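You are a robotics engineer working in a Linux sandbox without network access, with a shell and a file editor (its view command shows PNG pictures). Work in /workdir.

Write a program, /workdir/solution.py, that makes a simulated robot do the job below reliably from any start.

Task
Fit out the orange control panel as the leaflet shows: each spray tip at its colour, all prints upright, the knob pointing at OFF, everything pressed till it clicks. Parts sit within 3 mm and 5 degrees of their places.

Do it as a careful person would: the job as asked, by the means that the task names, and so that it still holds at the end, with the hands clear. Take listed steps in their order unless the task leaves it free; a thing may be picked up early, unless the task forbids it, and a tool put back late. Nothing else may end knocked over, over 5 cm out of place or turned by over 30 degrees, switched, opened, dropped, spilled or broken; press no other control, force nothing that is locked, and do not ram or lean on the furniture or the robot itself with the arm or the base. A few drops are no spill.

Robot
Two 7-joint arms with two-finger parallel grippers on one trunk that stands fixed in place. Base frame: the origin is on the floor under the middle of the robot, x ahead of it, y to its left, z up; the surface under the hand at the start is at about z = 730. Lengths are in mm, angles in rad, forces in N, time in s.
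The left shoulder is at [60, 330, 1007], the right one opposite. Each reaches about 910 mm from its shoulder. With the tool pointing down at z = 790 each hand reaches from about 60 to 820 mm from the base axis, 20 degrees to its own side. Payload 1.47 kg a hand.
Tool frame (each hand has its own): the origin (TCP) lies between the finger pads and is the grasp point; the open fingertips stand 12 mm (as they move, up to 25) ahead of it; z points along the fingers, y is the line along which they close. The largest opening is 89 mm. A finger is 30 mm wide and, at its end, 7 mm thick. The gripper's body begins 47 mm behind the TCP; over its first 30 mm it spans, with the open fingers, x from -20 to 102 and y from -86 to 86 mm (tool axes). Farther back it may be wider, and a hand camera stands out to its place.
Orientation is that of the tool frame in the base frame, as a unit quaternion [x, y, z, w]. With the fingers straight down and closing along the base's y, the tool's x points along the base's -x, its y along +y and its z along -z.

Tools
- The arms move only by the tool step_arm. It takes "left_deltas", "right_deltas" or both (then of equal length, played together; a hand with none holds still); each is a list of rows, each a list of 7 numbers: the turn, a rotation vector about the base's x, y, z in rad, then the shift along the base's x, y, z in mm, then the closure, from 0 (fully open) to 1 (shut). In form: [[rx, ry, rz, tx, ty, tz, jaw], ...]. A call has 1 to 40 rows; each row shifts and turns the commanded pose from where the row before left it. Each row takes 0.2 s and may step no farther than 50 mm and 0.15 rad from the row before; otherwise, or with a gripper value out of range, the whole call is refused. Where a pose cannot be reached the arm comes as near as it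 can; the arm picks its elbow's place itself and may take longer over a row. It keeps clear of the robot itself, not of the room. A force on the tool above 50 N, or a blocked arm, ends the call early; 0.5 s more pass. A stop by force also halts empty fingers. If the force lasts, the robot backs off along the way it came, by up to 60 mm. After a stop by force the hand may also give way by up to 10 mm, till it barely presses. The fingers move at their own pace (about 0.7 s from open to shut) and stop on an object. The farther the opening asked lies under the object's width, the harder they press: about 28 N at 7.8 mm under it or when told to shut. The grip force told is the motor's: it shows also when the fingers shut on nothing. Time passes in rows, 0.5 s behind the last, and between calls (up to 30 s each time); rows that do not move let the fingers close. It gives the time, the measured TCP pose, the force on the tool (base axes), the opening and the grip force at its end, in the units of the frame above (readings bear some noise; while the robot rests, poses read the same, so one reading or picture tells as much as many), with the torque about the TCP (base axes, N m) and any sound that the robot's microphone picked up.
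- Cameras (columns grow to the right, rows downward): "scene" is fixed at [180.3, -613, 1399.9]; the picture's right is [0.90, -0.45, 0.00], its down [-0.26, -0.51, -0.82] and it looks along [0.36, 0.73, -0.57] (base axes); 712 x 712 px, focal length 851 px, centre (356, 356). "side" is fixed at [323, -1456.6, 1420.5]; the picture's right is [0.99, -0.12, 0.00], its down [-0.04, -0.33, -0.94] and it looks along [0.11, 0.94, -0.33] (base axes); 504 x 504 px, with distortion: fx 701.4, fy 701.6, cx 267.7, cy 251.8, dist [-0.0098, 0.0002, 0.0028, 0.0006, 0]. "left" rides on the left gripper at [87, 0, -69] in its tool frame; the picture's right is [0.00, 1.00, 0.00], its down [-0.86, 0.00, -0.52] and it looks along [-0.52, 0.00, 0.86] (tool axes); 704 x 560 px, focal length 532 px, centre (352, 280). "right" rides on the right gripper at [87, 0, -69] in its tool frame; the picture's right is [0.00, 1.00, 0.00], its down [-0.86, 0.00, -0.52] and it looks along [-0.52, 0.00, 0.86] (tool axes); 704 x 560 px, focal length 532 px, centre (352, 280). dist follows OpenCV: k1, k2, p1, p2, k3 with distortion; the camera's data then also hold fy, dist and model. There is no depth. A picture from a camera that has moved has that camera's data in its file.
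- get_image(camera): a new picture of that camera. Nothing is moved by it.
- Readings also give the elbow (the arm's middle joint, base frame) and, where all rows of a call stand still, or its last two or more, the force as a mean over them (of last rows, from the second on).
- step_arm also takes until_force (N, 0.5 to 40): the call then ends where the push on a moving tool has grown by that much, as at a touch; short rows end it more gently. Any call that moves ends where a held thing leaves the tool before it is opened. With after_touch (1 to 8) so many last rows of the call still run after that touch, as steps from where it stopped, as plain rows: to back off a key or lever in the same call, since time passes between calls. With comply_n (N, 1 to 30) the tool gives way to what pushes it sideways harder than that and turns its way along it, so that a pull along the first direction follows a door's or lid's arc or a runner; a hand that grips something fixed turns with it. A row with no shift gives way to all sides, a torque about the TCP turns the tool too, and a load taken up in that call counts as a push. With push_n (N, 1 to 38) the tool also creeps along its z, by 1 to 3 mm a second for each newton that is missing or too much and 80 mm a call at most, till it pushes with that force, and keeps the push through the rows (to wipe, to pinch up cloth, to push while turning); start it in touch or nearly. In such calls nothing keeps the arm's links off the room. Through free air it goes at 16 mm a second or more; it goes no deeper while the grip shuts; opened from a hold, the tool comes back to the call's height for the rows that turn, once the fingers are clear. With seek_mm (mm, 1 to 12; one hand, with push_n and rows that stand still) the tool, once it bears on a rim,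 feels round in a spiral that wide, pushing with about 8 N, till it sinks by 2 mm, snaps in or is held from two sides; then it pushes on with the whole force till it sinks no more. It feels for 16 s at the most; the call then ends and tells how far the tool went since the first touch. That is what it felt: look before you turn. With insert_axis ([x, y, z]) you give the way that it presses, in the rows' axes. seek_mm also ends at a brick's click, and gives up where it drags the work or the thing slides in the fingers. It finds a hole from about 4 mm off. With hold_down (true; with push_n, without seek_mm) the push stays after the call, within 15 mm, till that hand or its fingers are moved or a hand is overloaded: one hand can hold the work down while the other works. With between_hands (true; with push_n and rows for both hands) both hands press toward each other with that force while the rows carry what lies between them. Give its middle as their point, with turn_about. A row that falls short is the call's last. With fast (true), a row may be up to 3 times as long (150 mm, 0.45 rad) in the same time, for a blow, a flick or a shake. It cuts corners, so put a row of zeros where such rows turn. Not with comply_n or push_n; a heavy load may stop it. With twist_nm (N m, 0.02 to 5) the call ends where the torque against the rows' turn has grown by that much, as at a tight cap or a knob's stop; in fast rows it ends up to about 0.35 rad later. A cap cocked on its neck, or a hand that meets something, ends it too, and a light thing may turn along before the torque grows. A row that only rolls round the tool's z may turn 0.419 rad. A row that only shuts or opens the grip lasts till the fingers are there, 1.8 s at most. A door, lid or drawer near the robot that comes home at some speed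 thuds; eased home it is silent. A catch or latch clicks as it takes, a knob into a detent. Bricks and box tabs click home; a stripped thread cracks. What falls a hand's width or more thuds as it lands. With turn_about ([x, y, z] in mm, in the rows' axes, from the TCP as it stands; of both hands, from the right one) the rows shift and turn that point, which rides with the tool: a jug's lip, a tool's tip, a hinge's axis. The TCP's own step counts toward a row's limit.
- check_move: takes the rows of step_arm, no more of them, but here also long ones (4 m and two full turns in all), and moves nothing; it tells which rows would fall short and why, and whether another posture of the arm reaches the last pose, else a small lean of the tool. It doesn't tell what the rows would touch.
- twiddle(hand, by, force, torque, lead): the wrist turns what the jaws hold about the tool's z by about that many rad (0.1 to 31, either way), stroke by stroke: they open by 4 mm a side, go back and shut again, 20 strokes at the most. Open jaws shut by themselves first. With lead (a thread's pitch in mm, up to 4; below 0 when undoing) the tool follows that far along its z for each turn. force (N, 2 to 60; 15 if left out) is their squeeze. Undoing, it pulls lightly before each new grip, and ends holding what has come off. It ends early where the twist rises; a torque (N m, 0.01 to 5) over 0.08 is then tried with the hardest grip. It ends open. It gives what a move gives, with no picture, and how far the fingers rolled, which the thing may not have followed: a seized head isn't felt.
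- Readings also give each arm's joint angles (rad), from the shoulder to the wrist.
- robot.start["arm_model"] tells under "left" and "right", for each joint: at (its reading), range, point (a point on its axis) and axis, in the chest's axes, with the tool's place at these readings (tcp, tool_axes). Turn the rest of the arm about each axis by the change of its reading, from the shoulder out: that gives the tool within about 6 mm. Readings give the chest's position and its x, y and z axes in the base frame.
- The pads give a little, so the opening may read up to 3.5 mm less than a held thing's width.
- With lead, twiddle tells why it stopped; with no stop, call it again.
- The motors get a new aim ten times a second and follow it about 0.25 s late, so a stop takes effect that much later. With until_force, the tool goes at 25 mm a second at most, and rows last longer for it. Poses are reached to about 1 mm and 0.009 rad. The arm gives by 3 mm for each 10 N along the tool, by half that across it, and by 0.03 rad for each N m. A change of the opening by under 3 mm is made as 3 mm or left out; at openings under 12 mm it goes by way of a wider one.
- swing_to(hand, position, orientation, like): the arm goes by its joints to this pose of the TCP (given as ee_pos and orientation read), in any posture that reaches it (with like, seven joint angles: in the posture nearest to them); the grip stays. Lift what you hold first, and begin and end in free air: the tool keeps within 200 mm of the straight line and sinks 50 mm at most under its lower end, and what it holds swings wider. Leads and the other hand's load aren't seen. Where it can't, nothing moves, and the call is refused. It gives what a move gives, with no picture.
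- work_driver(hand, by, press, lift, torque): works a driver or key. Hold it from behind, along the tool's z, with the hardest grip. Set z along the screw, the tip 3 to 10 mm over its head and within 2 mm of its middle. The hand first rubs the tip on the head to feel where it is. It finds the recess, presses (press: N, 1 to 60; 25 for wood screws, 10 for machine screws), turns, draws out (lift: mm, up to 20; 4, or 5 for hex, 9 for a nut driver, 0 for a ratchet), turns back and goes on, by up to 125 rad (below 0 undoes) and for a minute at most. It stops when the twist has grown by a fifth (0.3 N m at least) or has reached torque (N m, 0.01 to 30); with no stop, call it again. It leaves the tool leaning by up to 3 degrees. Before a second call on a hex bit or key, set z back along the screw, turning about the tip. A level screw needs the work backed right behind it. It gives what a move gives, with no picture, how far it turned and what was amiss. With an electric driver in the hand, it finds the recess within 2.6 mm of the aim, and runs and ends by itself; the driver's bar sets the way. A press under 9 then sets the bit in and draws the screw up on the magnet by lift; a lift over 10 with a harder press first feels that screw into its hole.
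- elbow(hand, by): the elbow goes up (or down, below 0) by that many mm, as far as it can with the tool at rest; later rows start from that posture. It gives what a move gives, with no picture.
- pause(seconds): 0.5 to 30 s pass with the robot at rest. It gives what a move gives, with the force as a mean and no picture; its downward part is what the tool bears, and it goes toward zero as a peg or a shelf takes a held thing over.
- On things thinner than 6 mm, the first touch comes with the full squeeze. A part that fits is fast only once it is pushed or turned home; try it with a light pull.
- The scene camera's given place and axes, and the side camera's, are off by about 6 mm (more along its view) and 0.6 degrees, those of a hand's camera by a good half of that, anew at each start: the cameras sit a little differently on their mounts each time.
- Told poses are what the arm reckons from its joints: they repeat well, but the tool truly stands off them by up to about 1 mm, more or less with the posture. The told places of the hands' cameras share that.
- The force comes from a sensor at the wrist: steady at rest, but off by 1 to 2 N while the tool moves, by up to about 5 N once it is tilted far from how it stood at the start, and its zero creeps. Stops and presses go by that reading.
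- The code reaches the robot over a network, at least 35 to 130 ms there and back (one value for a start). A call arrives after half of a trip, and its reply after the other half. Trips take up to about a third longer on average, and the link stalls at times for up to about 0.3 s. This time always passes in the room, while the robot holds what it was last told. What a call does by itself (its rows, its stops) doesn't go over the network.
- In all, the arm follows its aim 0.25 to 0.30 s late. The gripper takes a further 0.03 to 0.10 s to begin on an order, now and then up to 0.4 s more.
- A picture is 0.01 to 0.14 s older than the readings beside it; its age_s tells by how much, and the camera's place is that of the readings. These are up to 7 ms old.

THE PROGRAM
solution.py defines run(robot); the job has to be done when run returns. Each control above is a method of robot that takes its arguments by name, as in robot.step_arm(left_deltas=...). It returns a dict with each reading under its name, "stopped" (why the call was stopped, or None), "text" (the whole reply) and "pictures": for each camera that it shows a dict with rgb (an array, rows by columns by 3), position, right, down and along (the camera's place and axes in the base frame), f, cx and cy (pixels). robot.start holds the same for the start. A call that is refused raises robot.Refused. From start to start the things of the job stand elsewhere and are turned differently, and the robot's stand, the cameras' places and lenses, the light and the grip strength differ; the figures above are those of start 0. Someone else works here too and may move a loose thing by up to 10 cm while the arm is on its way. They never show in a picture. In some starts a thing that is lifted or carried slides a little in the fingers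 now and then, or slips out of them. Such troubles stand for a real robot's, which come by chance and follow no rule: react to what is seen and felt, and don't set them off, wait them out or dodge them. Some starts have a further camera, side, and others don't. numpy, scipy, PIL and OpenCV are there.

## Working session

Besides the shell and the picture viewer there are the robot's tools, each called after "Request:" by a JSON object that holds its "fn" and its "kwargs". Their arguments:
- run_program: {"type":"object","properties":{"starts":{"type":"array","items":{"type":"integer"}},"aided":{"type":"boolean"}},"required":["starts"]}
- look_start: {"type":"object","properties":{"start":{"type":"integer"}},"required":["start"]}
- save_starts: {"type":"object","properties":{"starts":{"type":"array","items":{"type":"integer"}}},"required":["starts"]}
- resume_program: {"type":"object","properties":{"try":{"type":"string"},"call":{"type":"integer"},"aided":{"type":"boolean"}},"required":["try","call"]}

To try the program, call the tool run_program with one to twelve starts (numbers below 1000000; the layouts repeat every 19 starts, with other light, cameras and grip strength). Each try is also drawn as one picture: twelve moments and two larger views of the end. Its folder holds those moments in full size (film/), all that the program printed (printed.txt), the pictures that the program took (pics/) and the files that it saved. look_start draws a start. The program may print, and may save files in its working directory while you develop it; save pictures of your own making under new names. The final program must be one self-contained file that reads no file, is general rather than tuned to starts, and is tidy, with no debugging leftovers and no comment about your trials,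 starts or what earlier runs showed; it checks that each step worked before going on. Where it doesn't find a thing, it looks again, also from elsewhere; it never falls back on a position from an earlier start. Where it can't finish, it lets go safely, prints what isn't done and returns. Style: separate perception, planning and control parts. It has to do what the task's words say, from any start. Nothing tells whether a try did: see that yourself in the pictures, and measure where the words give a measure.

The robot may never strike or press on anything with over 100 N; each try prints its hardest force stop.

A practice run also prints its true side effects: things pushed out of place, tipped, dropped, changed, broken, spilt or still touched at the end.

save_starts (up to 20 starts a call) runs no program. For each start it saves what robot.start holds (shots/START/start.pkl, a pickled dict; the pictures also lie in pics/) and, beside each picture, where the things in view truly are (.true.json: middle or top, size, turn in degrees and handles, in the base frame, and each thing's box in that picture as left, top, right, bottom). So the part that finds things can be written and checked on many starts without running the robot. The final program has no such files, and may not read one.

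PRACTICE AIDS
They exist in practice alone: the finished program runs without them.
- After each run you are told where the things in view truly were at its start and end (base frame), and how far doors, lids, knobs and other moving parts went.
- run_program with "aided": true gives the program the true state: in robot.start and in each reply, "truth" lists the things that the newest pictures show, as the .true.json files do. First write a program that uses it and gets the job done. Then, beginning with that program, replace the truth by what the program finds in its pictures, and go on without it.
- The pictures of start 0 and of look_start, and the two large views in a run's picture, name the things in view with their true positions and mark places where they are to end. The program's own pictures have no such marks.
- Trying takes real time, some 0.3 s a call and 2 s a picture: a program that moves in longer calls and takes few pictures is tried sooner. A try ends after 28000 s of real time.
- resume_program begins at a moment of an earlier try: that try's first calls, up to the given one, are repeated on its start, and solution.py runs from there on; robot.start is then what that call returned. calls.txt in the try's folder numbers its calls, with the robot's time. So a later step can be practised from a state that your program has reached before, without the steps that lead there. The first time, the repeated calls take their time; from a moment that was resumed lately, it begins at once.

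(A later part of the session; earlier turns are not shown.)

```bash
cd /workdir && cat src/80_job.py src/38_bench.py
```

```text
class Fitter:
    """Takes, carries, inserts and presses parts, and checks each of these."""

    def __init__(self, hands, bench):
        self.hands, self.bench = hands, bench
        self.last_hold = None

    def planner(self, but=None):
        return PartPlanner({name: hand.planner for name, hand in self.hands.items()}, self.bench, but)

    def go_over(self, hold):
        hand, self.last_hold = self.hands[hold.hand], hold
        hand.take_over()
        hand.swing(moved(hold.tool, PartPlanner.LIFT * UP), hold.posture)
        return hand

    def aim_at(self, hand, part, hold, planned):
        """Look at the part again: the tool's pose for the hold now, or None if that needs a new plan."""
        view = hand.look()
        seen = sight_closely(part, view)
        note('seen', seen.score, twist_between(part.pose, seen.pose))
        part.looks += 1
        if seen.score < (0.2 if part.is_inspected or part.looks > 1 else 0.3) or part.looks > 10:
            self.bench.loose.remove(part)
            self.bench.false_leads.append(part)
            raise Setback(f"the {part.kind.name} isn't where it was")
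        part.pose = seen.pose
        sight_neighbours(self.bench, part, view)
        tool = part.pose @ inverse(planned) @ hold.tool
        if gap_xy(planned, part.pose) > 10 or np.linalg.norm(turn_between(planned, part.pose)) > 0.15:
            return None
        return tool if np.isfinite(self.planner(part).room_for(tool[None], hold.opening)[0]) else None

    def take(self, part, hold):
        """Pick the part up; False if it lies otherwise than was planned for."""
        kind, grasp, planned = part.kind, hold.grasp, part.pose
        self.hands[hold.hand].set_opening(max(hold.opening + 15, 60))
        hand = self.go_over(hold)
        tool = self.aim_at(hand, part, hold, planned)
        if tool is not None:
            hand.lower_to(moved(tool, 40 * UP))
            tool = self.aim_at(hand, part, hold, planned)
        if tool is None:
            hand.line(moved(hold.tool, PartPlanner.LIFT * UP))
            return False
        self.bench.loose.remove(part)
        hand.set_opening(hold.opening)
        hand.lower_to(moved(tool, 25 * UP))
        hand.settle(moved(tool, 25 * UP))
        hand.lower_to(moved(hand.aim, -25 * UP))
        hand.settle(tool, 0.6, 3)
        hand.set_opening(grasp.width - 10)
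        hand.rest()
        note('grip', hand.opening, grasp.width, hand.squeeze, hand.force, twist_between(tool, hand.pose))
        if not hand.has_grip or abs(hand.opening - grasp.width) > (15 if grasp.is_rough or kind.is_soft else 3.5):
            raise Setback(f"the fingers missed the {kind.name}")
        held = inverse(turn(z=hold.spin * kind.has_print) @ grasp.pose)
        held[[0, 2], 3] = (inverse(hand.pose) @ part.pose)[[0, 2], 3]
        if not hand.pull_free(20):
            raise Setback(f"the {kind.name} is stuck")
        hand.load = Load(kind, held, hand.pose[2, :3].copy())
        hand.rise(PartPlanner.LIFT - 20)
        return True

    def shove(self, part, transfer):
        """Slide the part over the table with the shut fingers."""
        self.hands[transfer.take.hand].set_opening(0)
        hand, way = self.go_over(transfer.take), transfer.leave.tool[:3, 3] - transfer.take.tool[:3, 3]
        planned = part.pose
        tool = self.aim_at(hand, part, transfer.take, planned)
        if tool is not None:
            hand.lower_to(tool)
            hand.line(moved(tool, way), pace=4.0, until_force=5)
            note('shoved', twist_between(tool, hand.pose), hand.force)
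            part.pose = moved(transfer.pose, (hand.pose[:3, 3] - transfer.leave.tool[:3, 3]) * (1, 1, 0))
            hand.line(moved(hand.aim, -5 * unit(way)))
            hand.rise(PartPlanner.LIFT)

    @staticmethod
    def look_at_load(hand):
        view = hand.look()
        hand.load.pose = sight_in_hand(hand.load, view)
        return view

    def put_down(self, hold, pose):
        """Set the held part on the table at the pose. Returns where it should now be seen."""
        hand = self.go_over(hold)
        kind, tool = hand.load.kind, hold.tool
        if not hold.grasp.is_rough:
            self.look_at_load(hand)
            exact = spun_like(pose, tool @ hand.load.pose) @ inverse(hand.load.pose)
            if np.linalg.norm(turn_between(tool, exact)) < 0.3:
                tool = exact
        pose = spun_like(pose, tool @ hand.load.pose)
        hand.lower_to(moved(tool, 14 * UP))
        hand.feel_down(18, 2.5)
        note('down', twist_between(tool, hand.pose), hand.stopped is not None)
        hand.let_go(hold.opening)
        pose = moved(pose, (hand.pose[:3, 3] - tool[:3, 3]) * (1, 1, 0))
        hand.rise(PartPlanner.LIFT)
        return Sighting(kind, pose, 1.0)

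    def set_aside(self, hand):
        """Put down a part that can't go where it was meant to."""
        grasp = Grasp(inverse(hand.load.pose), hand.opening)
        if way := self.planner().way_down(hand.name, hand.load.kind, grasp):
            self.put_down(*way)
        else:
            hand.leave_below()

    def track_panel(self, view, held=()):
        panel, support = find_panel(self.bench, view, held)
        note('panel', support, twist_between(self.bench.panel, panel))
        if support < 0.35:
            raise Setback("the panel isn't where it was")
        self.bench.panel = panel

    def aim_for_seat(self, hand, seat, hold):
        """Look at the held part and the panel: the tool's pose with the part home."""
        kind, view = seat.kind, self.look_at_load(hand)
        self.track_panel(view, [(kind.shape, hand.pose @ hand.load.pose)])
        goal = self.bench.panel @ seat.local
        home = (goal if kind.has_print else spun_like(goal, hold.tool @ hand.load.pose)) @ inverse(hand.load.pose)
        room = self.planner().room_for(moved(home, (0.6 * kind.entry + 1) * UP)[None], hand.opening)[0]
        if np.isinf(room) or np.linalg.norm(turn_between(hold.tool, home)) > 0.35:
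            raise Setback(f"the {kind.name} lies badly in the fingers")
        return home

    @staticmethod
    def work_in(hand, home):
        """Ease the held part into its hole, feeling round for it where it catches; False if it doesn't go."""
        kind, stalled = hand.load.kind, False
        hand.feel_down(kind.entry + 1.5, 3)
        note('touch', twist_between(home, hand.pose), hand.force, hand.stopped is not None)
        while (left := hand.pose[2, 3] - home[2, 3]) > kind.well_in + 0.7:
            if seeks := stalled or left > kind.entry - 1:
                hand.push(10, seek_mm=3)
            else:
                hand.push(7, comply_n=1)
            note('seek' if seeks else 'push', twist_between(home, hand.pose), hand.force)
            stalled = hand.pose[2, 3] - home[2, 3] > left - 0.7
            if stalled and left < 0.6 * kind.entry:
                break
            if stalled and seeks:
                return False
        hand.ease_off()
        return True

    def holds_upright(self, hand):
        """False if the part has tipped in the fingers, so that the hand has gone down without it."""
        self.look_at_load(hand)
        note('lean', hand.load.kind.name, np.degrees(np.arccos((hand.pose @ hand.load.pose)[2, 2].clip(-1, 1))))
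        return (hand.pose @ hand.load.pose)[2, 2] > np.cos(0.25)

    def insert(self, seat, hold):
        """Bring the held part into its seat, as far as it slides."""
        hand, entry = self.go_over(hold), seat.kind.entry
        for heights in ((25, 4, 1.5), (4, 1.5), (4, 1.5)):
            for height in heights:
                home = self.aim_for_seat(hand, seat, hold)
                hand.lower_to(moved(home, (entry + height) * UP))
            hand.settle(moved(home, (entry + 1.5) * UP), 0.25, 8)
            note('hover', twist_between(home, hand.pose))
            clicks = hand.clicks
            if self.work_in(hand, home) and self.holds_upright(hand):
                hand.let_go(hold.opening)
                seat.filled, seat.has_clicked, seat.presses = True, hand.clicks > clicks, 0
                hand.rise(PartPlanner.LIFT - 10)
                return
            hand.rise(home[2, 3] + entry + 20 - hand.pose[2, 3])
        raise Setback(f"the {seat.kind.name} didn't go in")

    def hold_to_press(self, seat):
        """The handiest hold on a seated part. Open fingers would slide off it along the line in which the arm gives."""
        def cost(hold):
            hand = self.hands[hold.hand]
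            slide = (hold.opening > 0) * abs(hold.tool[:3, 1] @ hand.inward(hold.tool))
            way = np.abs(hold.posture - hand.joints).max() + hand.is_parked
            return hold.cost + hold.grasp.cost + 0.5 * slide + 0.1 * way

        pose = self.bench.panel @ seat.local
        if not (holds := self.planner(seat).holds(seat.kind, pose, presses_of(seat.kind), tilt_cost=0.8)):
            raise Setback(f"no hand has room to press the {seat.kind.name}")
        return min(holds, key=cost)

    def check_print(self, seat, view):
        """A part whose print isn't upright counts as loose again, so that it is taken out and put in anew."""
        seen = sight_seated(self.bench, seat, view)
        note('seated', seen.score, twist_between(self.bench.panel @ seat.local, seen.pose))
        if seen.score > 0.3 and abs(turn_between(self.bench.panel, seen.pose)[2]) > 0.06:
            seat.filled = False
            self.bench.loose.insert(0, seen)
            raise Setback(f"the {seat.kind.name} isn't upright")

    def touch_head(self, seat):
        """Set the fingertips on the seated part. Returns the hand, and its pose with the part home."""
        kind, planned, hold = seat.kind, self.bench.panel, self.hold_to_press(seat)
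        self.hands[hold.hand].set_opening(hold.opening)
        hand = self.go_over(hold)
        view = hand.look()
        self.track_panel(view)
        if kind.has_print:
            self.check_print(seat, view)
        home = self.bench.panel @ inverse(planned) @ hold.tool
        hand.lower_to(moved(home, (kind.entry + 8) * UP))
        hand.settle(moved(home, (kind.entry + 8) * UP))
        hand.feel_down(kind.entry + 12, 3)
        note('top', twist_between(home, hand.pose), hand.force)
        return hand, home

    def press(self, seat):
        """Press on the part until it has clicked and is down. One that stays up three times is put in anew."""
        hand, home = self.touch_head(seat)
        kind, clicks, spot = seat.kind, hand.clicks, hand.pose[:3, 3]
        seat.presses += 1

        def proud():
            return hand.pose[2, 3] - home[2, 3]

        for _ in range(3):
            hand.push(7)
            note('   7', twist_between(home, hand.pose), hand.force)
            if proud() < kind.well_in + 0.5:
                break
        seat.filled = seat.has_clicked or hand.clicks > clicks or -4 < proud() < kind.well_in + 2
        if not seat.filled:
            raise Setback(f"the {kind.name} doesn't sit in its seat")
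        for force in (17, 21, 25, 30, 36):
            hand.push(force, over=spot)
            note('  ', force, twist_between(home, hand.pose), hand.force)
            seat.has_clicked |= hand.clicks > clicks
            if proud() < (2 if seat.has_clicked else -4):
                break
        seat.has_clicked &= proud() < 2.5
        seat.filled = proud() < 2.5 or seat.presses < 3
        seat.home = seat.has_clicked or (seat.presses > 1 and -4 < proud() < 1)
        hand.rise(PartPlanner.LIFT + 15)
        if not seat.home:
            raise Setback(f"the {kind.name} hasn't clicked")

    def withdraw(self, hand):
        """Bring a hand up from wherever a setback left it, and put down what it still holds."""
        if self.last_hold:
            self.bench.bad_holds.append(self.last_hold.tool)
            self.last_hold = None
        if hand.has_grip and not hand.load:
            hand.set_opening(hand.opening + 10)
        hand.get_clear()
        if hand.load:
            self.set_aside(hand)


# =============================================================================
# The job
# =============================================================================


class Job:
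    MOST_SETBACKS = 8
    MOST_MOVES = 200

    def __init__(self, robot):
        self.bench = Bench(Room())
        self.hands = {name: Hand(robot, name, self.bench.room) for name in ("left", "right")}
        for hand, other in itertools.permutations(self.hands.values()):
            hand.other = other
            hand.planner.parked_arm = other.planner.outline(other.planner.rest_posture)
        self.scout = Scout(self.hands, self.bench)
        self.fitter = Fitter(self.hands, self.bench)

    def parts_for(self, seats):
        """The loose parts for these seats. One that has fallen on the panel is in the way, and goes first."""
        parts = [part for part in self.bench.loose if any(seat.kind is part.kind for seat in seats)]
        return list(filter(self.bench.is_on_panel, parts))[:1] or parts

    def next_move(self, seats):
        """The easiest way to bring a part to one of the seats: (seat, part, transfers), or None."""
        moves, parts = [], self.parts_for(seats)
        for seat in seats:
            kind, goal = seat.kind, self.bench.panel @ seat.local
            own = [part for part in parts if part.kind is kind]
            if not own or any(other.kind is kind for other, _, _ in moves):
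                continue
            at_seat = self.fitter.planner(own[0]).holds_at_seat(kind, goal)
            for part in own:
                most = min((cost_of(route) for _, _, route in moves), default=np.inf)
                if route := self.fitter.planner(part).route(kind, part.pose, at_seat, goal, most):
                    moves.append((seat, part, route))
        return moves[-1] if moves else None

    def free_a_part(self, seats):
        """Slide one of the seats' parts out of a place where it can't be taken."""
        for part in self.parts_for(seats):
            if transfer := self.fitter.planner(part).shove(part):
                note('== shove', part.kind.name, part.pose[:3, 3], transfer.pose[:3, 3], transfer.take.hand, pitch_of(transfer.take.grasp))
                self.fitter.shove(part, transfer)
                return
        raise Setback(f"no part can be brought to {seats[0]}")

    def advance(self, seats):
        """One move toward filling the seats of a step."""
        if started := [seat for seat in seats if seat.filled]:
            self.fitter.press(started[0])
        elif move := self.next_move(seats):
            self.bring(*move)
        else:
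            self.free_a_part(seats)

    def bring(self, seat, part, route):
        """The first transfer of the part's route to the seat."""
        note('==', seat.kind.name, part.pose[:3, 3], 'up%.0f'%np.degrees(np.arccos(part.pose[2,2].clip(-1,1))), [(t.take.hand, pitch_of(t.take.grasp), round(t.cost, 1)) for t in route])
        if not self.fitter.take(part, route[0].take):
            return
        if len(route) > 1:
            self.bench.loose.insert(0, self.fitter.put_down(route[0].leave, route[0].pose))
        else:
            self.fitter.insert(seat, route[0].leave)

    def open_seats(self):
        """What is left of the first step that isn't done."""
        return next(filter(None, ([seat for seat in step if not seat.home] for step in self.bench.steps)), [])

    def recover(self):
        hand = min(self.hands.values(), key=lambda hand: hand.is_parked)
        self.fitter.withdraw(hand)
        if self.bench.first_clutter:
            self.scout.look_again(hand)

    def work(self):
        """Go on until the job is done, or until setbacks keep one seat from being filled."""
        setbacks, troubled = Counter(), False
        for _ in range(self.MOST_MOVES):
            progress = sum(seat.home for seat in self.bench.seats)
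            try:
                if troubled:
                    self.recover()
                    troubled = False
                elif not self.bench.first_clutter:
                    self.hands["right"].park()
                    self.hands["left"].raise_elbow()
                    self.scout.survey()
                elif self.open_seats():
                    self.advance(self.open_seats())
                else:
                    return
            except TROUBLES as trouble:
                print(f"Setback: {trouble}.")
                note('SETBACK', repr(trouble), '' if isinstance(trouble, Setback) else __import__('traceback').format_exc())
                setbacks[progress] += 1
                troubled = True
                if setbacks[progress] > self.MOST_SETBACKS:
                    return

    def finish(self):
        for hand in sorted(self.hands.values(), key=lambda hand: hand.is_parked):
            for action in (self.fitter.withdraw, Hand.leave_below, Hand.park):
                try:
                    action(hand)
                except TROUBLES as trouble:
                    print(f"While withdrawing: {trouble}.")
        undone = [str(seat) for seat in self.bench.seats if not seat.home] if self.bench.steps else ["everything"]
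        print("Not done: " + "; ".join(undone) + "." if undone else "The panel is fitted out.")


def run(robot):
    job = Job(robot)
    job.work()
    job.finish()
@dataclass(eq=False)
class Seat:
    """A part's place on the panel, with its pose there and how far the work on it has come."""
    kind: Kind
    local: np.ndarray
    filled: bool = False
    has_clicked: bool = False
    presses: int = 0
    home: bool = False

    def __str__(self):
        return f"the {self.kind.name} at ({self.local[0, 3]:.0f}, {self.local[1, 3]:.0f}) on the panel"


def leaflet_steps(label_colours):
    """The seats, in the leaflet's steps."""
    def seats(*kinds):
        return [Seat(kind, shift(*SEATS[kind.name])) for kind in kinds]
    grommets = [Seat(GROMMET, shift(*hole)) for hole in TIP_HOLES]
    tips = [Seat(TIPS[colour], shift(*hole, GROMMET.shape.high)) for colour, hole in zip(label_colours, TIP_HOLES)]
    return [grommets, seats(METER, GAUGE), seats(ROCKER, INDICATOR), seats(KNOB), tips]


@dataclass
class Bench:
    """What is known of the bench, with the sightings and the tool's poses that have led to setbacks."""
    room: object
    panel: np.ndarray = None
    rack: np.ndarray = None
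    clutter: Clutter = None
    first_clutter: Clutter = None
    loose: list = field(default_factory=list)
    steps: list = field(default_factory=list)
    false_leads: list = field(default_factory=list)
    bad_holds: list = field(default_factory=list)

    @property
    def seats(self):
        return [seat for step in self.steps for seat in step]

    def fitted_panel(self, but=None):
        """The panel with what is on it, as (shape, pose in its frame)."""
        pieces = [(seat.kind.shape, seat.local) for seat in self.seats if seat.filled and seat is not but]
        bare_shaft = not any(shape is KNOB.shape for shape, _ in pieces)
        return [(PANEL, np.eye(4)), *pieces] + [(SHAFT, shift(*SEATS["knob"]))] * bare_shaft

    def things(self, but=None):
        """Everything known but one part or seat, as (shape, pose)."""
        things = [(shape, self.panel @ local) for shape, local in self.fitted_panel(but)]
        things += [(RACK, self.rack)] * (self.rack is not None)
        return things + [(part.kind.shape, part.pose) for part in self.loose if part is not but]

    def without_known(self, views, floor):
        """The views with all that is known blanked out, but for what a missing part lies on at this height."""
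        known = [(shape, pose) for shape, pose in self.things() if shape not in (PANEL, RACK) or pose[2, 3] != floor]
        return [view.without(known) for view in views]

    def solids(self, but=None):
        return [solid for thing in self.things(but) for solid in solids_of(*thing)]

    def missing(self):
        """The kinds of which fewer lie about than seats are empty."""
        return [kind for kind in KINDS if sum(part.kind is kind for part in self.loose)
                < sum(seat.kind is kind and not seat.filled for seat in self.seats)]

    def open_table(self):
        return (self.room.distance(MAP_POINTS) > 8) & (MAP_POINTS[..., 0] > 255)

    def map_clutter(self, views):
        self.clutter = Clutter(views, self.things(), self.open_table())

    def bare(self, height):
        """Where on the map nothing known stands at this height over the table."""
        points = MAP_POINTS + height * UP
        return reduce(np.minimum, (solid.distance(points) for solid in self.solids())) > 3

    def slabs(self):
        return [(PANEL, self.panel)] + [(RACK, self.rack)] * (self.rack is not None)

    def floor_under(self, point):
        """The height of what a part at this point rests on."""
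        return next((pose[2, 3] for shape, pose in self.slabs()
                     if (np.abs(carry(inverse(pose), point)[:2]) < np.divide(shape.head.width, 2)).all()), TABLE_Z)

    def is_on_panel(self, part):
        return self.floor_under(part.middle) == self.panel[2, 3]

    def was_clutter(self, points):
        """Which points lie in the clutter that has stood from the start. The panel's shadow isn't taken for that."""
        if not self.first_clutter:
            return np.zeros(points.shape[:-1], bool)
        return (self.first_clutter.distance(points) < 2) & (solids_of(PANEL, self.panel)[0].distance(points) > 25)

    def merit(self, seen):
        """A sighting's score. It counts less far from the panel, and where clutter has stood from the start."""
        if any(map(seen.overlaps, self.loose)):
            return 0.0
        far_off = self.panel[1, 3] - seen.pose[1, 3] > 380
        is_old = self.was_clutter(carry(seen.pose, seen.kind.shape.rim_points)).mean() > 0.5
        return seen.score * (0.5 if far_off or is_old else 1.0)

    def promise(self, lead):
        """A lead's merit, halved for each time that a closer look there was in vain."""
        return self.merit(lead) * 0.5 ** sum(old.kind is lead.kind and old.overlaps(lead) for old in self.false_leads)

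    def seat_holding(self, part):
        """The empty seat that the part has dropped into, so that it only needs pressing; None if there is none."""
        for seat in self.seats:
            if seat.kind is part.kind and not seat.filled and not seat.presses:
                local = inverse(self.panel @ seat.local) @ part.pose
                if np.hypot(*local[:2, 3]) < 3 and local[2, 3] < part.kind.well_in + 1.5 and local[2, 2] > 0.99:
                    return seat
        return None

    def adopt(self, sightings, least):
        """Take the best sightings for the missing parts."""
        for seen in sorted(filter(None, sightings), key=self.merit, reverse=True):
            if self.merit(seen) > least and seen.kind in self.missing():
                if seat := self.seat_holding(seen):
                    seat.filled = True
                else:
                    self.loose.append(seen)


def is_borne_out(part, views):
    seen = sight_at(part.kind, [part.pose], views, 4)
    return seen is None or seen.score > 0.2


def find_laid_out(bench, kind, views):
    """Sightings of the kind as it is laid out: in a usual rest on the table, or in the rack."""
    sightings = [sight_at(kind, guesses_at(kind, kind.usual_rests, spot, kind.cue[1]), views, 6)
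                 for spot in cue_spots(kind, views, bench.open_table() & bench.bare(12))]
    if bench.rack is not None and kind in TIPS.values():
        sightings += [sight_at(kind, [bench.rack @ shift(*hole, -RACK_DEPTH) @ kind.standing], views, 3)
                      for hole in RACK_HOLES]
    return list(filter(None, sightings))


def find_in_hole(kind, home, views):
    """A sighting of the kind if it has dropped into a hole of the panel, or stuck on its way in."""
    leans = [(0, 0), *circle(0, 0, 0.15)[::12], *circle(0, 0, 0.33)[::8]]
    guesses = [home @ shift(z=height) @ turn(*lean) for height in np.arange(1, kind.entry + 2, 2) for lean in leans]
    return sight_at(kind, guesses, views, 6, LEANING)


def plain_top(shape, pose):
    """Where on the map a slab's top shows its own colour."""
    eye, points = 1e5 * UP, carry(inverse(pose), MAP_POINTS)
    plain = np.linalg.norm(points, axis=-1) < shape.radius
    plain[plain] = shape.cast(eye, unit(points[plain] - eye))[1] == COLOURS.index(shape.head.colour)
    return ndimage.binary_erosion(plain, iterations=2)


def spots_on_table(bench, kind, views):
    """Places on the table that a part may have fallen to: new clutter, or its telltale colour."""
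    points = MAP_POINTS + 6 * UP
    old = bench.was_clutter(points)
    return (spots_on((bench.clutter.distance(points) < 1) * (1 - 0.7 * old), kind.shape.radius, 5)
            + cue_spots(kind, views, bench.open_table() & bench.bare(12) & ~old)[:3])


def spots_on_slab(bench, kind, views, shape, pose):
    """Places on the panel or the rack where something unknown hides its colour."""
    level = pose[2, 3] - TABLE_Z
    blots = (1 - top_view(views, colour_layer(shape.head.colour), level + 10)) * plain_top(shape, pose)
    return spots_on(blots * bench.bare(level + 5), kind.shape.radius, 3)


def find_leads(bench, kind, views):
    """Rough sightings of the kind wherever it may have got to."""
    places = [(TABLE_Z, spots_on_table(bench, kind, views))]
    places += [(pose[2, 3], spots_on_slab(bench, kind, views, shape, pose)) for shape, pose in bench.slabs()]
    leads = find_laid_out(bench, kind, views)
    for floor, spots in places:
        bare = bench.without_known(views, floor)
        leads += [sight_at(kind, guesses_at(kind, kind.all_rests + kind.propped, (*spot[:2], floor)), bare, 12)
                  for spot in spots]
    step = next(step for step in bench.steps if any(seat.kind is kind for seat in step))
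    bare = bench.without_known(views, bench.panel[2, 3])
    leads += [find_in_hole(kind, bench.panel @ seat.local, bare) for seat in step if not seat.filled]
    return list(filter(None, leads))
```

```bash
cd /workdir && cat src/47_grasps.py; grep -h refused runs/*/notes.txt | grep -v "^$" | cut -c1-330 | tail -70
```

```text
PITCHES = (0, 12, -12, 24, -24, 36, -33, 48)


@dataclass(eq=False)
class Grasp:
    """A way to put the fingers to a part: the tool's pose in the part's frame, and the opening there."""
    pose: np.ndarray
    width: float
    cost: float = 0.0
    gaps: tuple = (5.0, 2.5)
    is_rough: bool = False


def pinch(pitch, width, span, floors, cost, slide=0.0, least=2.5):
    """The grasp at a pitch whose pads cover most of the part's axis over the span, or None if it is too slight.

    `floors` are the surfaces that the fingertips keep off, each as (direction, distance from the part's origin).
    """
    tool = turn(y=np.radians(pitch)) @ TOOL_DOWN
    across, along = tool[:3, 0], tool[:3, 2]
    tips = grid_of(30, 0.5)[:, [0, 2, 1]]
    for direction, distance in floors:
        tips = tips[tips @ direction + 15 * abs(across @ direction) <= distance - 0.8]
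    line = np.linspace(*span, 12)[:, None] * UP - tips[:, None]
    aside, depth = line @ across, -line @ along
    covered = np.minimum((13 - np.abs(aside)) / 5, (depth - 1.5) / 2.5).clip(0, 1).mean(1) * (span[1] - span[0])
    astray = np.abs(aside.mean(1) - slide) * (2.0 if slide else 0.15) + 0.1 * np.abs(depth.mean(1) - 7.5)
    best = np.argmax(np.minimum(covered, 9) - astray)
    if covered[best] < least:
        return None
    cost += 0.02 * abs(slide) + 1.5 / covered[best]
    return Grasp(moved(tool, tips[best] - fingertip_reach(width) * along), width, cost)


def turning_pinch(pitch, width, span, floor, next_floor):
    """A slanted grasp that takes a part off one floor and, turned, lets it go on or just over the next."""
    for drop, least in ((0, 2.5), (4, 2.5), (8, 2.5), (8, 1.0)):
        if grasp := pinch(pitch, width, span, [floor, (next_floor[0], next_floor[1] + drop)], 0.2, least=least):
            return grasp
    return None


@cache
def grasps_of(kind):
    """Grasps on the part's head: from above, from below, from the side, and slanted for turning it over."""
    shape, head = kind.shape, kind.shape.head
    span, top = (head.low, head.high), (UP, shape.high)
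    level, tilted, bottom = ((-UP, min(-shape.low, depth)) for depth in (2.0, kind.well_in, 11.0))
    grasps = []
    for k in range(1 if head.is_round else 4):
        width, breadth = head.width[(k + 1) % len(head.width)], head.width[k % len(head.width)]
        found = [pinch(0, width, span, [level], 0.0, slide) for slide in (0, -7, 7)]
        found += [pinch(pitch, width, span, [tilted], 0.05) for pitch in PITCHES if pitch]
        found += [pinch(180 + pitch, width, span, [top], 0.0) for pitch in (0, 20, -20)]
        for sign in (1, -1):
            side = (np.array([-sign, 0, 0]), breadth / 2)
            found += [pinch(sign * pitch, width, span, [side], 0.0, slide)
                      for pitch in (90, 70, 110) for slide in (0, -7, 7)]
            found += [pinch(sign * 90, width, span, [side], 0.1, sign * slide) for slide in (11, 14)]
            found += [turning_pinch(sign * pitch, width, span, side, bottom) for pitch in (35, 45, 55)]
            found += [turning_pinch(sign * pitch, width, span, top, side) for pitch in (125, 135, 145)]
        grasps += [replace(grasp, pose=turn(z=k * np.pi / 2) @ grasp.pose) for grasp in found if grasp]
    return grasps


def rough_grasp(skin, tips):
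    """The grasp with the middle of the fingertips at a pose, on a part with these surface points; None if it slips."""
    points = carry(inverse(tips), skin)
    x, y, z = points[(np.abs(points[:, 0]) < 17) & (points[:, 2] < 2)].T
    on_pad = (np.abs(x) < 12.5) & (z < -2.5) & (z > -30)
    if not on_pad.any():
        return None
    touches = [np.c_[x, z][on_pad & (side * y > (side * y).max() - 0.15)] for side in (1, -1)]
    if not all(map(len, touches)):
        return None
    width, middles = round(2 * np.ptp(y)) / 2, np.array([touch.mean(0) for touch in touches])
    skew = np.arctan2(np.linalg.norm(middles[0] - middles[1]), width)
    length = min(np.ptp(touch, axis=0).max() for touch in touches)
    bite = min(np.minimum(15 - np.abs(touch[:, 0]), -touch[:, 1]).max() for touch in touches)
    cost = 0.8 + skew + 0.4 * (1 - length / 8).clip(0) + 1.5 * (1 - bite / 8).clip(0)
    pose = tips @ shift(0, y.max() - width / 2, -fingertip_reach(width))
    return Grasp(pose, width, cost, (4.0, 2.5), is_rough=True) if skew < 0.45 else None


@cache
def rough_grasps(kind):
    """Grasps by a part's ends, corners or stem, which only serve to get it out of a tight place."""
    shape, grasps = kind.shape, []
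    skin = np.array([(*xy, z) for tier in shape.tiers for xy in along_polygon(tier.outline(), 1.2)[0]
                     for z in np.linspace(tier.low, tier.high, 8)])
    for rest in kind.all_rests:
        middle = carry(rest, (0, 0, shape.middle))
        count = 4 if not shape.head.is_round else 1 if abs(rest[2, 2]) > 0.5 else 24
        for k, pitch, slide, share in itertools.product(range(count), np.radians(PITCHES), range(-20, 21, 5), (0, 0.6)):
            height = 1 + share * middle[2] + 15 * abs(np.sin(pitch))
            tips = shift(*middle[:2]) @ turn(z=k * 2 * np.pi / count) @ shift(slide, 0, height) @ turn(y=pitch)
            grasps.append(rough_grasp(skin, inverse(rest) @ tips @ TOOL_DOWN))
    return list(filter(None, grasps))


@cache
def presses_of(kind):
    """Ways to set the fingertips on a part's head: flat, or with their lower edge. They straddle a bore or a paddle."""
    head = kind.shape.head
    raised = kind is ROCKER
    height = head.high if raised else kind.shape.high
    presses = []
    for k, pitch in itertools.product(range(1 if head.is_round else 4), PITCHES):
        opening = kind.shape.tiers[-1].width[(k + 1) % 2] + 3.0 if raised else 9.0 if head.bore and pitch else 0.0
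        edge = shift(15 * np.sign(pitch), 0, -fingertip_reach(opening))
        pose = turn(z=k * np.pi / 2) @ shift(z=height) @ turn(y=np.radians(pitch)) @ TOOL_DOWN @ edge
        presses.append(Grasp(pose, opening, 0.2 * (pitch != 0), (0.0,)))
    return presses


@cache
def shoving_grasps():
    """The shut fingers, just over the table, with a flat side toward y."""
    grasps = []
    for flip, pitch, aside in itertools.product((0, np.pi), PITCHES, (0, -8, 8)):
        tool = turn(z=flip) @ turn(y=np.radians(pitch)) @ TOOL_DOWN
        x, _, z = carry(tool, gripper_points(0.0)[0]).T
        step = (aside - x[z < z.min() + 14].mean(), 0, 2.5 - z.min())
        grasps.append(Grasp(moved(tool, step), 0.0, 0.03 * abs(aside), (0.0,)))
    return grasps


def solids_of(shape, pose):
    return [Solid(pose @ shift(z=(tier.low + tier.high) / 2),
                  (tier.width[0] / 2, tier.width[-1] / 2, (tier.high - tier.low) / 2), tier.is_round)
            for tier in shape.tiers]


@dataclass
class Hold:
    """A hand at a part, with the opening to come with and the arm's posture high over it.

    `spin` turns the grasp about the part's axis; `rise` is how far the floor keeps the tool above the grasp.
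    """
    grasp: Grasp
    spin: float
    tool: np.ndarray
    rise: float
    opening: float = 0.0
    hand: str = ""
    posture: np.ndarray = None
    cost: float = 0.0

    @property
    def is_deep(self):
        return self.rise < 3


@dataclass
class Transfer:
    """A part is taken with one hold and left at a pose with another."""
    take: Hold
    leave: Hold
    pose: np.ndarray
    cost: float


def cost_of(transfers):
    return sum(transfer.cost for transfer in transfers)


class PartPlanner:
    """Finds how a part gets to its seat, by way of free places on the table where one grasp can't do it."""

    LIFT = 110.0
    BATCH = 150
    SPINS = np.radians(np.arange(0, 360, 15))

    def __init__(self, arms, bench, part=None):
        self.arms, self.bench = arms, bench
        self.solids = bench.solids(but=part)

    @staticmethod
    def candidates(pose, grasps, spins, floor=TABLE_Z):
        """Each (grasp, spin, tool's pose, rise) with which the hand comes from above.

        The tool is raised as far as the fingertips need to clear the floor.
        """
        spun = np.array([pose @ turn(z=spin) for spin in spins])
        for grasp in grasps:
            tools = spun @ grasp.pose
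            for k in np.flatnonzero((tools[:, 2, 2] < -np.cos(1.06)) & (np.abs(tools[:, 2, 1]) < 0.2)):
                lowest = (gripper_points(grasp.width)[0] @ tools[k, 2, :3]).min() + tools[k, 2, 3]
                if (rise := max(floor + 0.7 - lowest, 0)) < 9:
                    yield grasp, spins[k], moved(tools[k], rise * UP), rise

    def room_for(self, tools, opening):
        """The cost of the tight spots round the hand as it comes down to each pose; inf where it doesn't fit."""
        fingers, rest = (spread(tools, points) for points in gripper_points(opening))
        solids = [*self.solids, self.bench.clutter]
        tight, *above = (clearance(fingers + rise * UP, [*solids, self.bench.room], 5) for rise in (1.4, 5, 9.5))
        beside = np.min(above, 0)
        around = np.minimum(self.bench.room.distance(rest), rest[..., 2] - TABLE_Z).min(1)
        around = np.minimum(around, clearance(rest, solids, 20))
        cost = 0.6 * (1 - beside / 5).clip(0) + 0.5 * (1 - around / 20).clip(0)
        for tool in self.bench.bad_holds:
            apart = np.linalg.norm(tools[:, :3, 3] - tool[:3, 3], axis=1) / 8
            cost += np.exp(-apart ** 2 - (np.linalg.norm(tools[:, :3, :3] - tool[:3, :3], axis=(1, 2)) / 0.6) ** 2)
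        return np.where((np.minimum(tight, beside) > 1.2) & (around > 5), cost, np.inf)

    def holds(self, kind, pose, grasps=None, tilt_cost=0.3, floor=TABLE_Z):
        """Every way for a hand to be at a part that has this pose."""
        spins = self.SPINS if kind.shape.head.is_round else self.SPINS[:1]
        return self.holds_among(self.candidates(pose, grasps or grasps_of(kind), spins, floor), tilt_cost)

    def holds_among(self, candidates, tilt_cost=0.3):
        """The candidates for which a hand has room and reach."""
        groups = defaultdict(list)
        for grasp, spin, tool, rise in candidates:
            groups[grasp.width, grasp.gaps].append(Hold(grasp, spin, tool, rise))
        batches = [group[k:k + self.BATCH] for group in groups.values() for k in range(0, len(group), self.BATCH)]
        fitting = [hold for batch in batches for hold in self.with_room(batch, tilt_cost)]
        return self.within_reach(fitting) if fitting else []

    def with_room(self, holds, tilt_cost):
        """Of holds with one width, those where the fingers fit, each with its best opening and its cost."""
        width, gaps = holds[0].grasp.width, holds[0].grasp.gaps
        tools = np.array([hold.tool for hold in holds])
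        costs = np.array([self.room_for(tools, width + 2 * gap) + 0.15 * (gaps[0] - gap) for gap in gaps])
        tilts = np.arccos(-tools[:, 2, 2].clip(-1, 1)) * np.where(tools[:, 2, 0] < 0, 1.4, 1.0)
        entries = zip(holds, width + 2 * np.take(gaps, costs.argmin(0)), costs.min(0) + tilt_cost * tilts ** 2)
        return [replace(hold, opening=opening, cost=cost + 0.2 * hold.rise)
                for hold, opening, cost in entries if np.isfinite(cost)]

    def within_reach(self, holds):
        """Each hold once for every arm that can come down to it, with that arm's posture."""
        high, middle, low = (np.array([moved(hold.tool, share * self.LIFT * UP) for hold in holds])
                             for share in (1, 0.5, 0))
        reached = []
        for name, arm in self.arms.items():
            postures, found = arm.postures(high, leads=[middle, low])
            reached += [replace(hold, hand=name, posture=posture, cost=hold.cost + strain)
                        for hold, posture, strain, fine in zip(holds, postures, arm.strain(postures), found) if fine]
        return reached

    def takes(self, kind, pose, grasps=None):
        """The holds that are deep enough to pick the part up."""
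        floor = self.bench.floor_under(carry(pose, (0, 0, kind.shape.middle)))
        return [hold for hold in self.holds(kind, pose, grasps, floor=floor) if hold.is_deep]

    def holds_at_seat(self, kind, seat):
        """The holds for putting a part in, with which the hand's camera looks down far enough to see the panel."""
        holds = self.holds(kind, moved(seat, kind.well_in * UP), tilt_cost=0.8)
        return [hold for hold in holds if hold.tool[2, 0] > -0.77]

    def rough_holds(self, kind, pose, most=12):
        return sorted(self.takes(kind, pose, rough_grasps(kind)), key=lambda hold: hold.cost + hold.grasp.cost)[:most]

    @staticmethod
    def best_transfer(kind, takes, leaves, pose):
        """The cheapest pair of holds with one hand and one grasp; a print also keeps its turn in the hand."""
        def key(hold):
            return hold.hand, hold.grasp, hold.spin * kind.has_print
        cheapest = {key(hold): hold for hold in sorted(leaves, key=lambda hold: -hold.cost)}
        pairs = [(take, cheapest[key(take)]) for take in takes if take.is_deep and key(take) in cheapest]
        transfers = [Transfer(take, leave, pose, 1 + take.grasp.cost + take.cost + leave.cost) for take, leave in pairs]
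        return min(transfers, key=lambda transfer: transfer.cost, default=None)

    def free_places(self, count=2):
        """Clear spots on the table in front, where both hands reach well."""
        spots = np.array([(x, y, TABLE_Z) for x in range(320, 530, 15) for y in range(-140, 330, 15)], float)
        room = clearance(spots[:, None] + 10 * UP, [*self.solids, self.bench.clutter], 100)
        merit = np.minimum(room, 70) - 0.08 * np.linalg.norm(spots[:, :2] - (420, 60), axis=1)
        places = []
        for _ in range(count):
            places.append(spots[merit.argmax()])
            merit[np.linalg.norm(spots - places[-1], axis=1) < 90] = -np.inf
        return places

    def stopovers(self, kind, pose):
        """Poses on the table at which the part may be taken anew."""
        rests = [(kind.standing, 6 if kind.has_print else 1)]
        rests += [(rest, 8) for rest in kind.lying if pose[2, 2] < 0.7]
        rests += [(kind.inverted, 4)] * int(pose[2, 2] < -0.7)
        return [moved(turn(z=yaw) @ rest, spot) for spot in self.free_places() for rest, turns in rests
                for yaw in np.arange(turns) * 2 * np.pi / turns]

    def route(self, kind, pose, at_seat, seat, most=np.inf):
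        """The cheapest chain of transfers from the pose to the seat, where the holds `at_seat` fit.

        None if there is none that costs less than `most`.
        """
        stops, first = self.stopovers(kind, pose), self.takes(kind, pose)
        rough = self.rough_holds(kind, pose) if len(first) < 12 else []

        @cache
        def holds_at(k):
            if k < 0:
                return first + rough
            rests_alike = abs(stops[k][2, 2] - pose[2, 2]) < 0.5
            return self.holds(kind, stops[k], grasps_of(kind) + list({hold.grasp for hold in rough if rests_alike}))

        best, best_cost = None, most
        frontier, visited = [(0.0, -1, [])], set()
        while frontier:
            frontier.sort(key=lambda entry: entry[0])
            cost, here, chain = frontier.pop(0)
            if here in visited or cost + 1.3 >= best_cost:
                continue
            visited.add(here)
            if not kind.has_print or (stops[here] if chain else pose)[2, 2] > 0.9:
                last = self.best_transfer(kind, holds_at(here), at_seat, seat)
                if last and cost + last.cost < best_cost:
                    best, best_cost = chain + [last], cost + last.cost
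            if cost + 2.6 < best_cost and holds_at(here):
                for k in set(range(len(stops))) - visited:
                    step = self.best_transfer(kind, holds_at(here), holds_at(k), stops[k])
                    if step:
                        frontier.append((cost + step.cost, k, chain + [step]))
        return best

    def way_down(self, hand, kind, grasp):
        """How a hand that holds a part with this grasp can put it on the table: (hold, the part's pose), or None."""
        poses = [moved(turn(z=yaw) @ rest, spot) for spot in self.free_places()
                 for rest in kind.all_rests for yaw in np.arange(8) * np.pi / 4]
        ways = [(hold, pose) for pose in poses for hold in self.holds(kind, pose, [grasp]) if hold.hand == hand]
        return min(ways, key=lambda way: way[0].cost - 0.5 * way[1][2, 2], default=None)

    def shoves_along(self, part, way):
        """The transfers by which the shut fingers slide the part in a direction, by 20 mm more each."""
        rim = carry(part.pose, part.kind.shape.rim_points[::3])
        behind = part.middle + (((rim - part.middle) @ way).min() - 17) * way
        start = shift(*behind[:2], TABLE_Z) @ turn(z=np.arctan2(-way[0], way[1]))
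        gaps = clearance(rim + np.arange(0, 125, 5)[:, None, None] * way,
                         [*self.solids, self.bench.clutter, self.bench.room], 5)
        takes = self.holds_among(self.candidates(start, shoving_grasps(), self.SPINS[:1]))
        for length in range(20, 101, 20):
            if not takes or gaps[:length // 5 + 4].min() < gaps[0] - 1:
                return
            end = moved(start, (length + 8) * way)
            leaves = self.holds_among(self.candidates(end, {hold.grasp for hold in takes}, self.SPINS[:1]))
            takes = [take for take in takes if any((take.hand, take.grasp) == (to.hand, to.grasp) for to in leaves)]
            if takes:
                yield self.best_transfer(part.kind, takes, leaves, moved(part.pose, length * way))

    def shove(self, part):
        """The best way to slide a part from a tight place to where the fingers fit round it, or None.

        A round part on its side goes straight only along its axis or across it.
        """
        rolls = part.kind.shape.head.is_round and abs(part.pose[2, 2]) < 0.5
        least, options = 2 * len(self.takes(part.kind, part.pose)), []
        for angle in heading(part.pose, 2) + self.SPINS[::6] if rolls else self.SPINS[::2]:
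            for transfer in self.shoves_along(part, turn(z=angle)[:3, 0]):
                count = len(self.takes(part.kind, transfer.pose))
                if count > least:
                    options.append((transfer.cost + gap_xy(part.pose, transfer.pose) / 200 + 8 / count, transfer))
        return min(options, key=lambda option: option[0])[1] if options else None
858 refused 2 it found no way there; nothing moved [ 0.48 -0.12  0.09  2.6   1.55  0.05 -0.13] [-0.06  0.07  0.31  2.66 -0.13 -0.39  0.73]
860 refused 1 it found no way there; nothing moved [ 0.33 -0.02  0.12  2.59  0.97 -0.17  0.07] [-0.06  0.07  0.31  2.66 -0.13 -0.39  0.73]
294 refused 3 it found no way there; nothing moved [-0.09  0.13  0.01  2.21 -0.56  0.88 -1.22] [0.34 0.82 0.   1.07 0.44 1.25 1.48]
280 refused 3 it found no way there; nothing moved [-0.19  0.67 -0.02  1.39 -0.46  1.15 -1.29] [0.17 0.74 0.   1.18 0.41 1.37 1.14]
919 refused 3 it found no way there; nothing moved [ 0.7   0.45 -0.    1.35  0.    1.34  0.56] [ 0.67  0.84  0.    1.17 -0.58  0.73 -2.08]
820 refused 3 it found no way there; nothing moved [ 0.6   0.97  0.04  1.08 -0.41  0.55 -2.52] [ 0.48  0.25  0.    2.13 -1.59  0.65  2.15]
1670 refused 3 it found no way there; nothing moved [ 0.08  0.3   0.01  2.06  0.82  1.19 -2.33] [0.23 0.9  0.   1.04 0.8  1.37 1.25]
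770 refused 3 it found no way there; nothing moved [ 0.38 -0.39  0.35  2.82  1.24  0.53  1.37] [ 0.58 -0.12  0.01  2.6   1.53  0.02 -0.09]
773 refused 3 it found no way there; nothing moved [ 0.54 -0.12  0.05  2.59  1.56  0.02 -0.11] [ 0.29  0.28  0.    2.47  0.28 -0.58 -0.13]
309 refused 3 it found no way there; nothing moved [ 0.46  0.98  0.03  0.88 -0.19  1.12 -2.37] [0.37 0.8  0.   1.06 0.2  1.36 1.16]
336 refused 3 it found no way there; nothing moved [ 0.3   0.83  0.05  1.14 -0.2   1.   -2.44] [0.41 0.77 0.   1.12 0.22 1.23 1.59]
315 refused 3 it found no way there; nothing moved [-0.1   0.84 -0.    1.11 -0.44  1.29 -1.27] [0.24 0.74 0.   1.2  0.44 1.24 1.39]
314 refused 3 it found no way there; nothing moved [ 0.13  0.81  0.37  1.23 -0.41  0.97 -2.57] [0.43 0.79 0.   1.09 0.22 1.22 1.66]
908 refused 3 it found no way there; nothing moved [ 0.38 -0.39  0.34  2.82  1.24  0.54  1.37] [ 0.55 -0.12  0.01  2.6   1.53  0.05 -0.11]
284 refused 3 it found no way there; nothing moved [-0.19  0.66 -0.02  1.42 -0.46  1.12 -1.32] [0.17 0.75 0.   1.17 0.4  1.37 1.15]
932 refused 3 it found no way there; nothing moved [ 0.85  0.13  0.03  1.78 -0.    1.23  0.74] [ 0.81  0.93  0.    1.01 -0.57  0.83 -2.06]
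247 refused 3 it found no way there; nothing moved [-0.12  0.65  0.02  1.42 -0.25  1.08 -1.48] [0.28 0.83 0.   1.03 0.21 1.22 1.77]
840 refused 3 it found no way there; nothing moved [0.7  0.45 0.   1.34 0.   1.35 0.56] [ 0.67  0.83  0.    1.19 -0.58  0.71 -2.1 ]
676 refused 3 it found no way there; nothing moved [ 0.84  0.01  0.04  2.44 -1.03  0.55 -1.35] [ 0.21  0.36  0.    1.95 -2.02  0.26  2.2 ]
322 refused 3 it found no way there; nothing moved [-0.1   0.82 -0.01  1.14 -0.44  1.26 -1.29] [0.24 0.74 0.   1.21 0.44 1.23 1.4 ]
1102 refused 3 it found no way there; nothing moved [ 1.05 -0.   -0.06  1.95 -0.    1.2   0.85] [ 0.82  0.88  0.    1.09 -0.58  0.8  -2.05]
414 refused 3 it found no way there; nothing moved [ 0.37  0.79 -0.67  1.36  0.27  1.09 -1.84] [0.43 0.79 0.   1.11 0.21 1.16 1.93]
897 refused 3 it found no way there; nothing moved [ 0.66  0.58  0.    1.67 -1.48  0.53 -1.26] [0.7  0.46 0.   1.34 0.   1.35 0.56]
1031 refused 3 it found no way there; nothing moved [ 0.71  0.49  0.01  1.28 -0.    1.37  0.58] [ 0.75  0.83  0.    1.12 -0.67  1.09 -1.59]
1134 refused 3 it found no way there; nothing moved [ 0.92 -0.03  0.07  2.5  -1.08  0.48 -1.39] [ 0.76  0.67  0.    1.52 -1.27  0.82  1.89]
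797 refused 3 it found no way there; nothing moved [ 0.37 -0.39  0.35  2.82  1.24  0.54  1.37] [ 0.54 -0.12  0.03  2.6   1.52  0.03 -0.09]
800 refused 3 it found no way there; nothing moved [ 0.51 -0.12  0.07  2.59  1.55  0.03 -0.11] [ 0.26  0.29  0.    2.46  0.26 -0.58 -0.12]
326 refused 3 it found no way there; nothing moved [ 0.22  0.2  -0.3   2.12 -0.44  0.97 -1.09] [0.34 0.82 0.   1.08 0.44 1.24 1.5 ]
295 refused 3 it found no way there; nothing moved [-0.22  0.58  0.    1.57 -0.51  0.96 -1.51] [0.16 0.76 0.   1.15 0.4  1.38 1.14]
311 refused 3 it found no way there; nothing moved [-0.12  0.63  0.01  1.44 -0.26  1.05 -1.53] [0.37 0.82 0.   1.08 0.14 1.07 2.42]
780 refused 3 it found no way there; nothing moved [ 0.69  0.45  0.01  1.35 -0.    1.35  0.56] [ 0.66  0.82  0.    1.21 -0.58  0.69 -2.11]
968 refused 3 it found no way there; nothing moved [ 1.06 -0.02 -0.07  1.97  0.    1.2   0.85] [ 0.7   0.85  0.    1.15 -0.56  0.71 -2.14]
315 refused 3 it found no way there; nothing moved [-0.11  0.84  0.    1.11 -0.44  1.28 -1.28] [0.24 0.73 0.   1.22 0.44 1.22 1.41]
328 refused 3 it found no way there; nothing moved [ 0.35 -0.46  0.04  2.74 -0.35  1.14  2.39] [-0.84 -1.25  0.75  2.79  0.65  1.59  2.55]
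330 refused 2 it found no way there; nothing moved [-0.26 -0.86  0.4   2.77  0.16  1.37  2.46] [-0.84 -1.25  0.75  2.79  0.65  1.59  2.55]
332 refused 1 it found no way there; nothing moved [-0.55 -1.06  0.58  2.78  0.4   1.48  2.5 ] [-0.84 -1.25  0.75  2.79  0.65  1.59  2.55]
334 refused 0 it found no way there; nothing moved [-0.68 -1.14  0.66  2.78  0.52  1.53  2.53] [-0.84 -1.25  0.75  2.79  0.65  1.59  2.55]
336 refused 3 it found no way there; nothing moved [-0.68 -1.14  0.65  2.78  0.52  1.53  2.53] [-1.19 -1.62  0.75  2.8   0.92  2.02 -2.48]
338 refused 2 it found no way there; nothing moved [-0.87 -1.34  0.67  2.8   0.69  1.73  0.07] [-1.19 -1.62  0.75  2.8   0.92  2.02 -2.48]
339 refused 1 it found no way there; nothing moved [-0.87 -1.34  0.67  2.8   0.69  1.73  0.07] [-1.03 -1.48  0.71  2.8   0.8   1.87 -1.2 ]
341 refused 0 it found no way there; nothing moved [-0.88 -1.36  0.66  2.82  0.71  1.74 -0.51] [-1.03 -1.48  0.71  2.8   0.8   1.87 -1.2 ]
406 refused 3 it found no way there; nothing moved [ 0.12  0.78 -0.01  1.07  0.13  1.45  0.63] [-0.95 -1.57  0.75  2.83  0.93  1.93 -2.25]
408 refused 2 it found no way there; nothing moved [-0.44 -0.4   0.4   1.95  0.54  1.7  -0.82] [-0.95 -1.57  0.75  2.83  0.93  1.93 -2.25]
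410 refused 1 it found no way there; nothing moved [-0.64 -0.96  0.55  2.4   0.71  1.78 -1.5 ] [-0.95 -1.57  0.75  2.83  0.93  1.93 -2.25]
412 refused 0 it found no way there; nothing moved [-0.7  -1.21  0.62  2.62  0.78  1.78 -1.82] [-0.95 -1.57  0.75  2.83  0.93  1.93 -2.25]
414 refused 3 it found no way there; nothing moved [-0.7  -1.2   0.62  2.62  0.78  1.78 -1.82] [-0.4  -1.3   0.75  2.8   0.67  1.63  2.57]
416 refused 2 it found no way there; nothing moved [-0.54 -1.24  0.68  2.71  0.72  1.7   0.38] [-0.4  -1.3   0.75  2.8   0.67  1.63  2.57]
418 refused 1 it found no way there; nothing moved [-0.44 -1.25  0.7   2.76  0.67  1.64  1.5 ] [-0.4  -1.3   0.75  2.8   0.67  1.63  2.57]
420 refused 0 it found no way there; nothing moved [-0.4  -1.26  0.72  2.78  0.66  1.62  2.05] [-0.4  -1.3   0.75  2.8   0.67  1.63  2.57]
422 refused 3 it found no way there; nothing moved [-0.4  -1.26  0.72  2.78  0.66  1.62  2.05] [-0.66 -1.55  0.75  2.81  0.91  1.93 -2.36]
424 refused 2 it found no way there; nothing moved [-0.47 -1.36  0.71  2.8   0.76  1.73 -0.11] [-0.66 -1.55  0.75  2.81  0.91  1.93 -2.36]
426 refused 1 it found no way there; nothing moved [-0.49 -1.39  0.7   2.82  0.8   1.76 -1.18] [-0.66 -1.55  0.75  2.81  0.91  1.93 -2.36]
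428 refused 0 it found no way there; nothing moved [-0.52 -1.43  0.71  2.82  0.84  1.8  -1.73] [-0.66 -1.55  0.75  2.81  0.91  1.93 -2.36]
430 refused 3 it found no way there; nothing moved [-0.52 -1.43  0.71  2.82  0.83  1.8  -1.73] [-0.5  -1.52  0.75  2.81  0.92  1.87 -2.21]
432 refused 2 it found no way there; nothing moved [-0.43 -1.4   0.71  2.83  0.84  1.76 -1.92] [-0.5  -1.52  0.75  2.81  0.92  1.87 -2.21]
433 refused 1 it found no way there; nothing moved [-0.43 -1.4   0.71  2.83  0.84  1.76 -1.92] [-0.47 -1.46  0.73  2.82  0.88  1.82 -2.06]
434 refused 0 it found no way there; nothing moved [-0.43 -1.4   0.71  2.83  0.84  1.76 -1.92] [-0.45 -1.43  0.72  2.82  0.86  1.79 -1.99]
499 refused 3 it found no way there; nothing moved [ 0.12  0.79 -0.    1.06  0.13  1.46  0.64] [-0.94 -1.57  0.75  2.83  0.93  1.92 -2.25]
501 refused 2 it found no way there; nothing moved [-0.37 -0.38  0.34  1.94  0.52  1.68 -0.8 ] [-0.94 -1.57  0.75  2.83  0.93  1.92 -2.25]
503 refused 1 it found no way there; nothing moved [-0.63 -0.96  0.54  2.39  0.71  1.78 -1.51] [-0.94 -1.57  0.75  2.83  0.93  1.92 -2.25]
505 refused 0 it found no way there; nothing moved [-0.7  -1.21  0.61  2.62  0.79  1.78 -1.82] [-0.94 -1.57  0.75  2.83  0.93  1.92 -2.25]
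573 refused 3 it found no way there; nothing moved [ 0.13  0.78 -0.01  1.08  0.13  1.45  0.63] [-0.95 -1.57  0.75  2.83  0.93  1.93 -2.26]
575 refused 2 it found no way there; nothing moved [-0.44 -0.4   0.39  1.95  0.54  1.69 -0.82] [-0.95 -1.57  0.75  2.83  0.93  1.93 -2.26]
577 refused 1 it found no way there; nothing moved [-0.64 -0.96  0.55  2.4   0.71  1.77 -1.5 ] [-0.95 -1.57  0.75  2.83  0.93  1.93 -2.26]
579 refused 0 it found no way there; nothing moved [-0.7  -1.21  0.62  2.62  0.78  1.78 -1.82] [-0.95 -1.57  0.75  2.83  0.93  1.93 -2.26]
321 refused 3 it found no way there; nothing moved [ 0.12  0.81  0.39  1.23 -0.42  0.96 -2.59] [0.43 0.78 0.   1.11 0.22 1.22 1.67]
835 refused 3 it found no way there; nothing moved [ 0.37 -0.39  0.35  2.82  1.24  0.54  1.37] [ 0.54 -0.12  0.04  2.6   1.5   0.03 -0.05]
838 refused 3 it found no way there; nothing moved [ 0.43 -0.12  0.15  2.6   1.48  0.04 -0.03] [ 0.29  0.29  0.    2.45  0.3  -0.57 -0.14]
```

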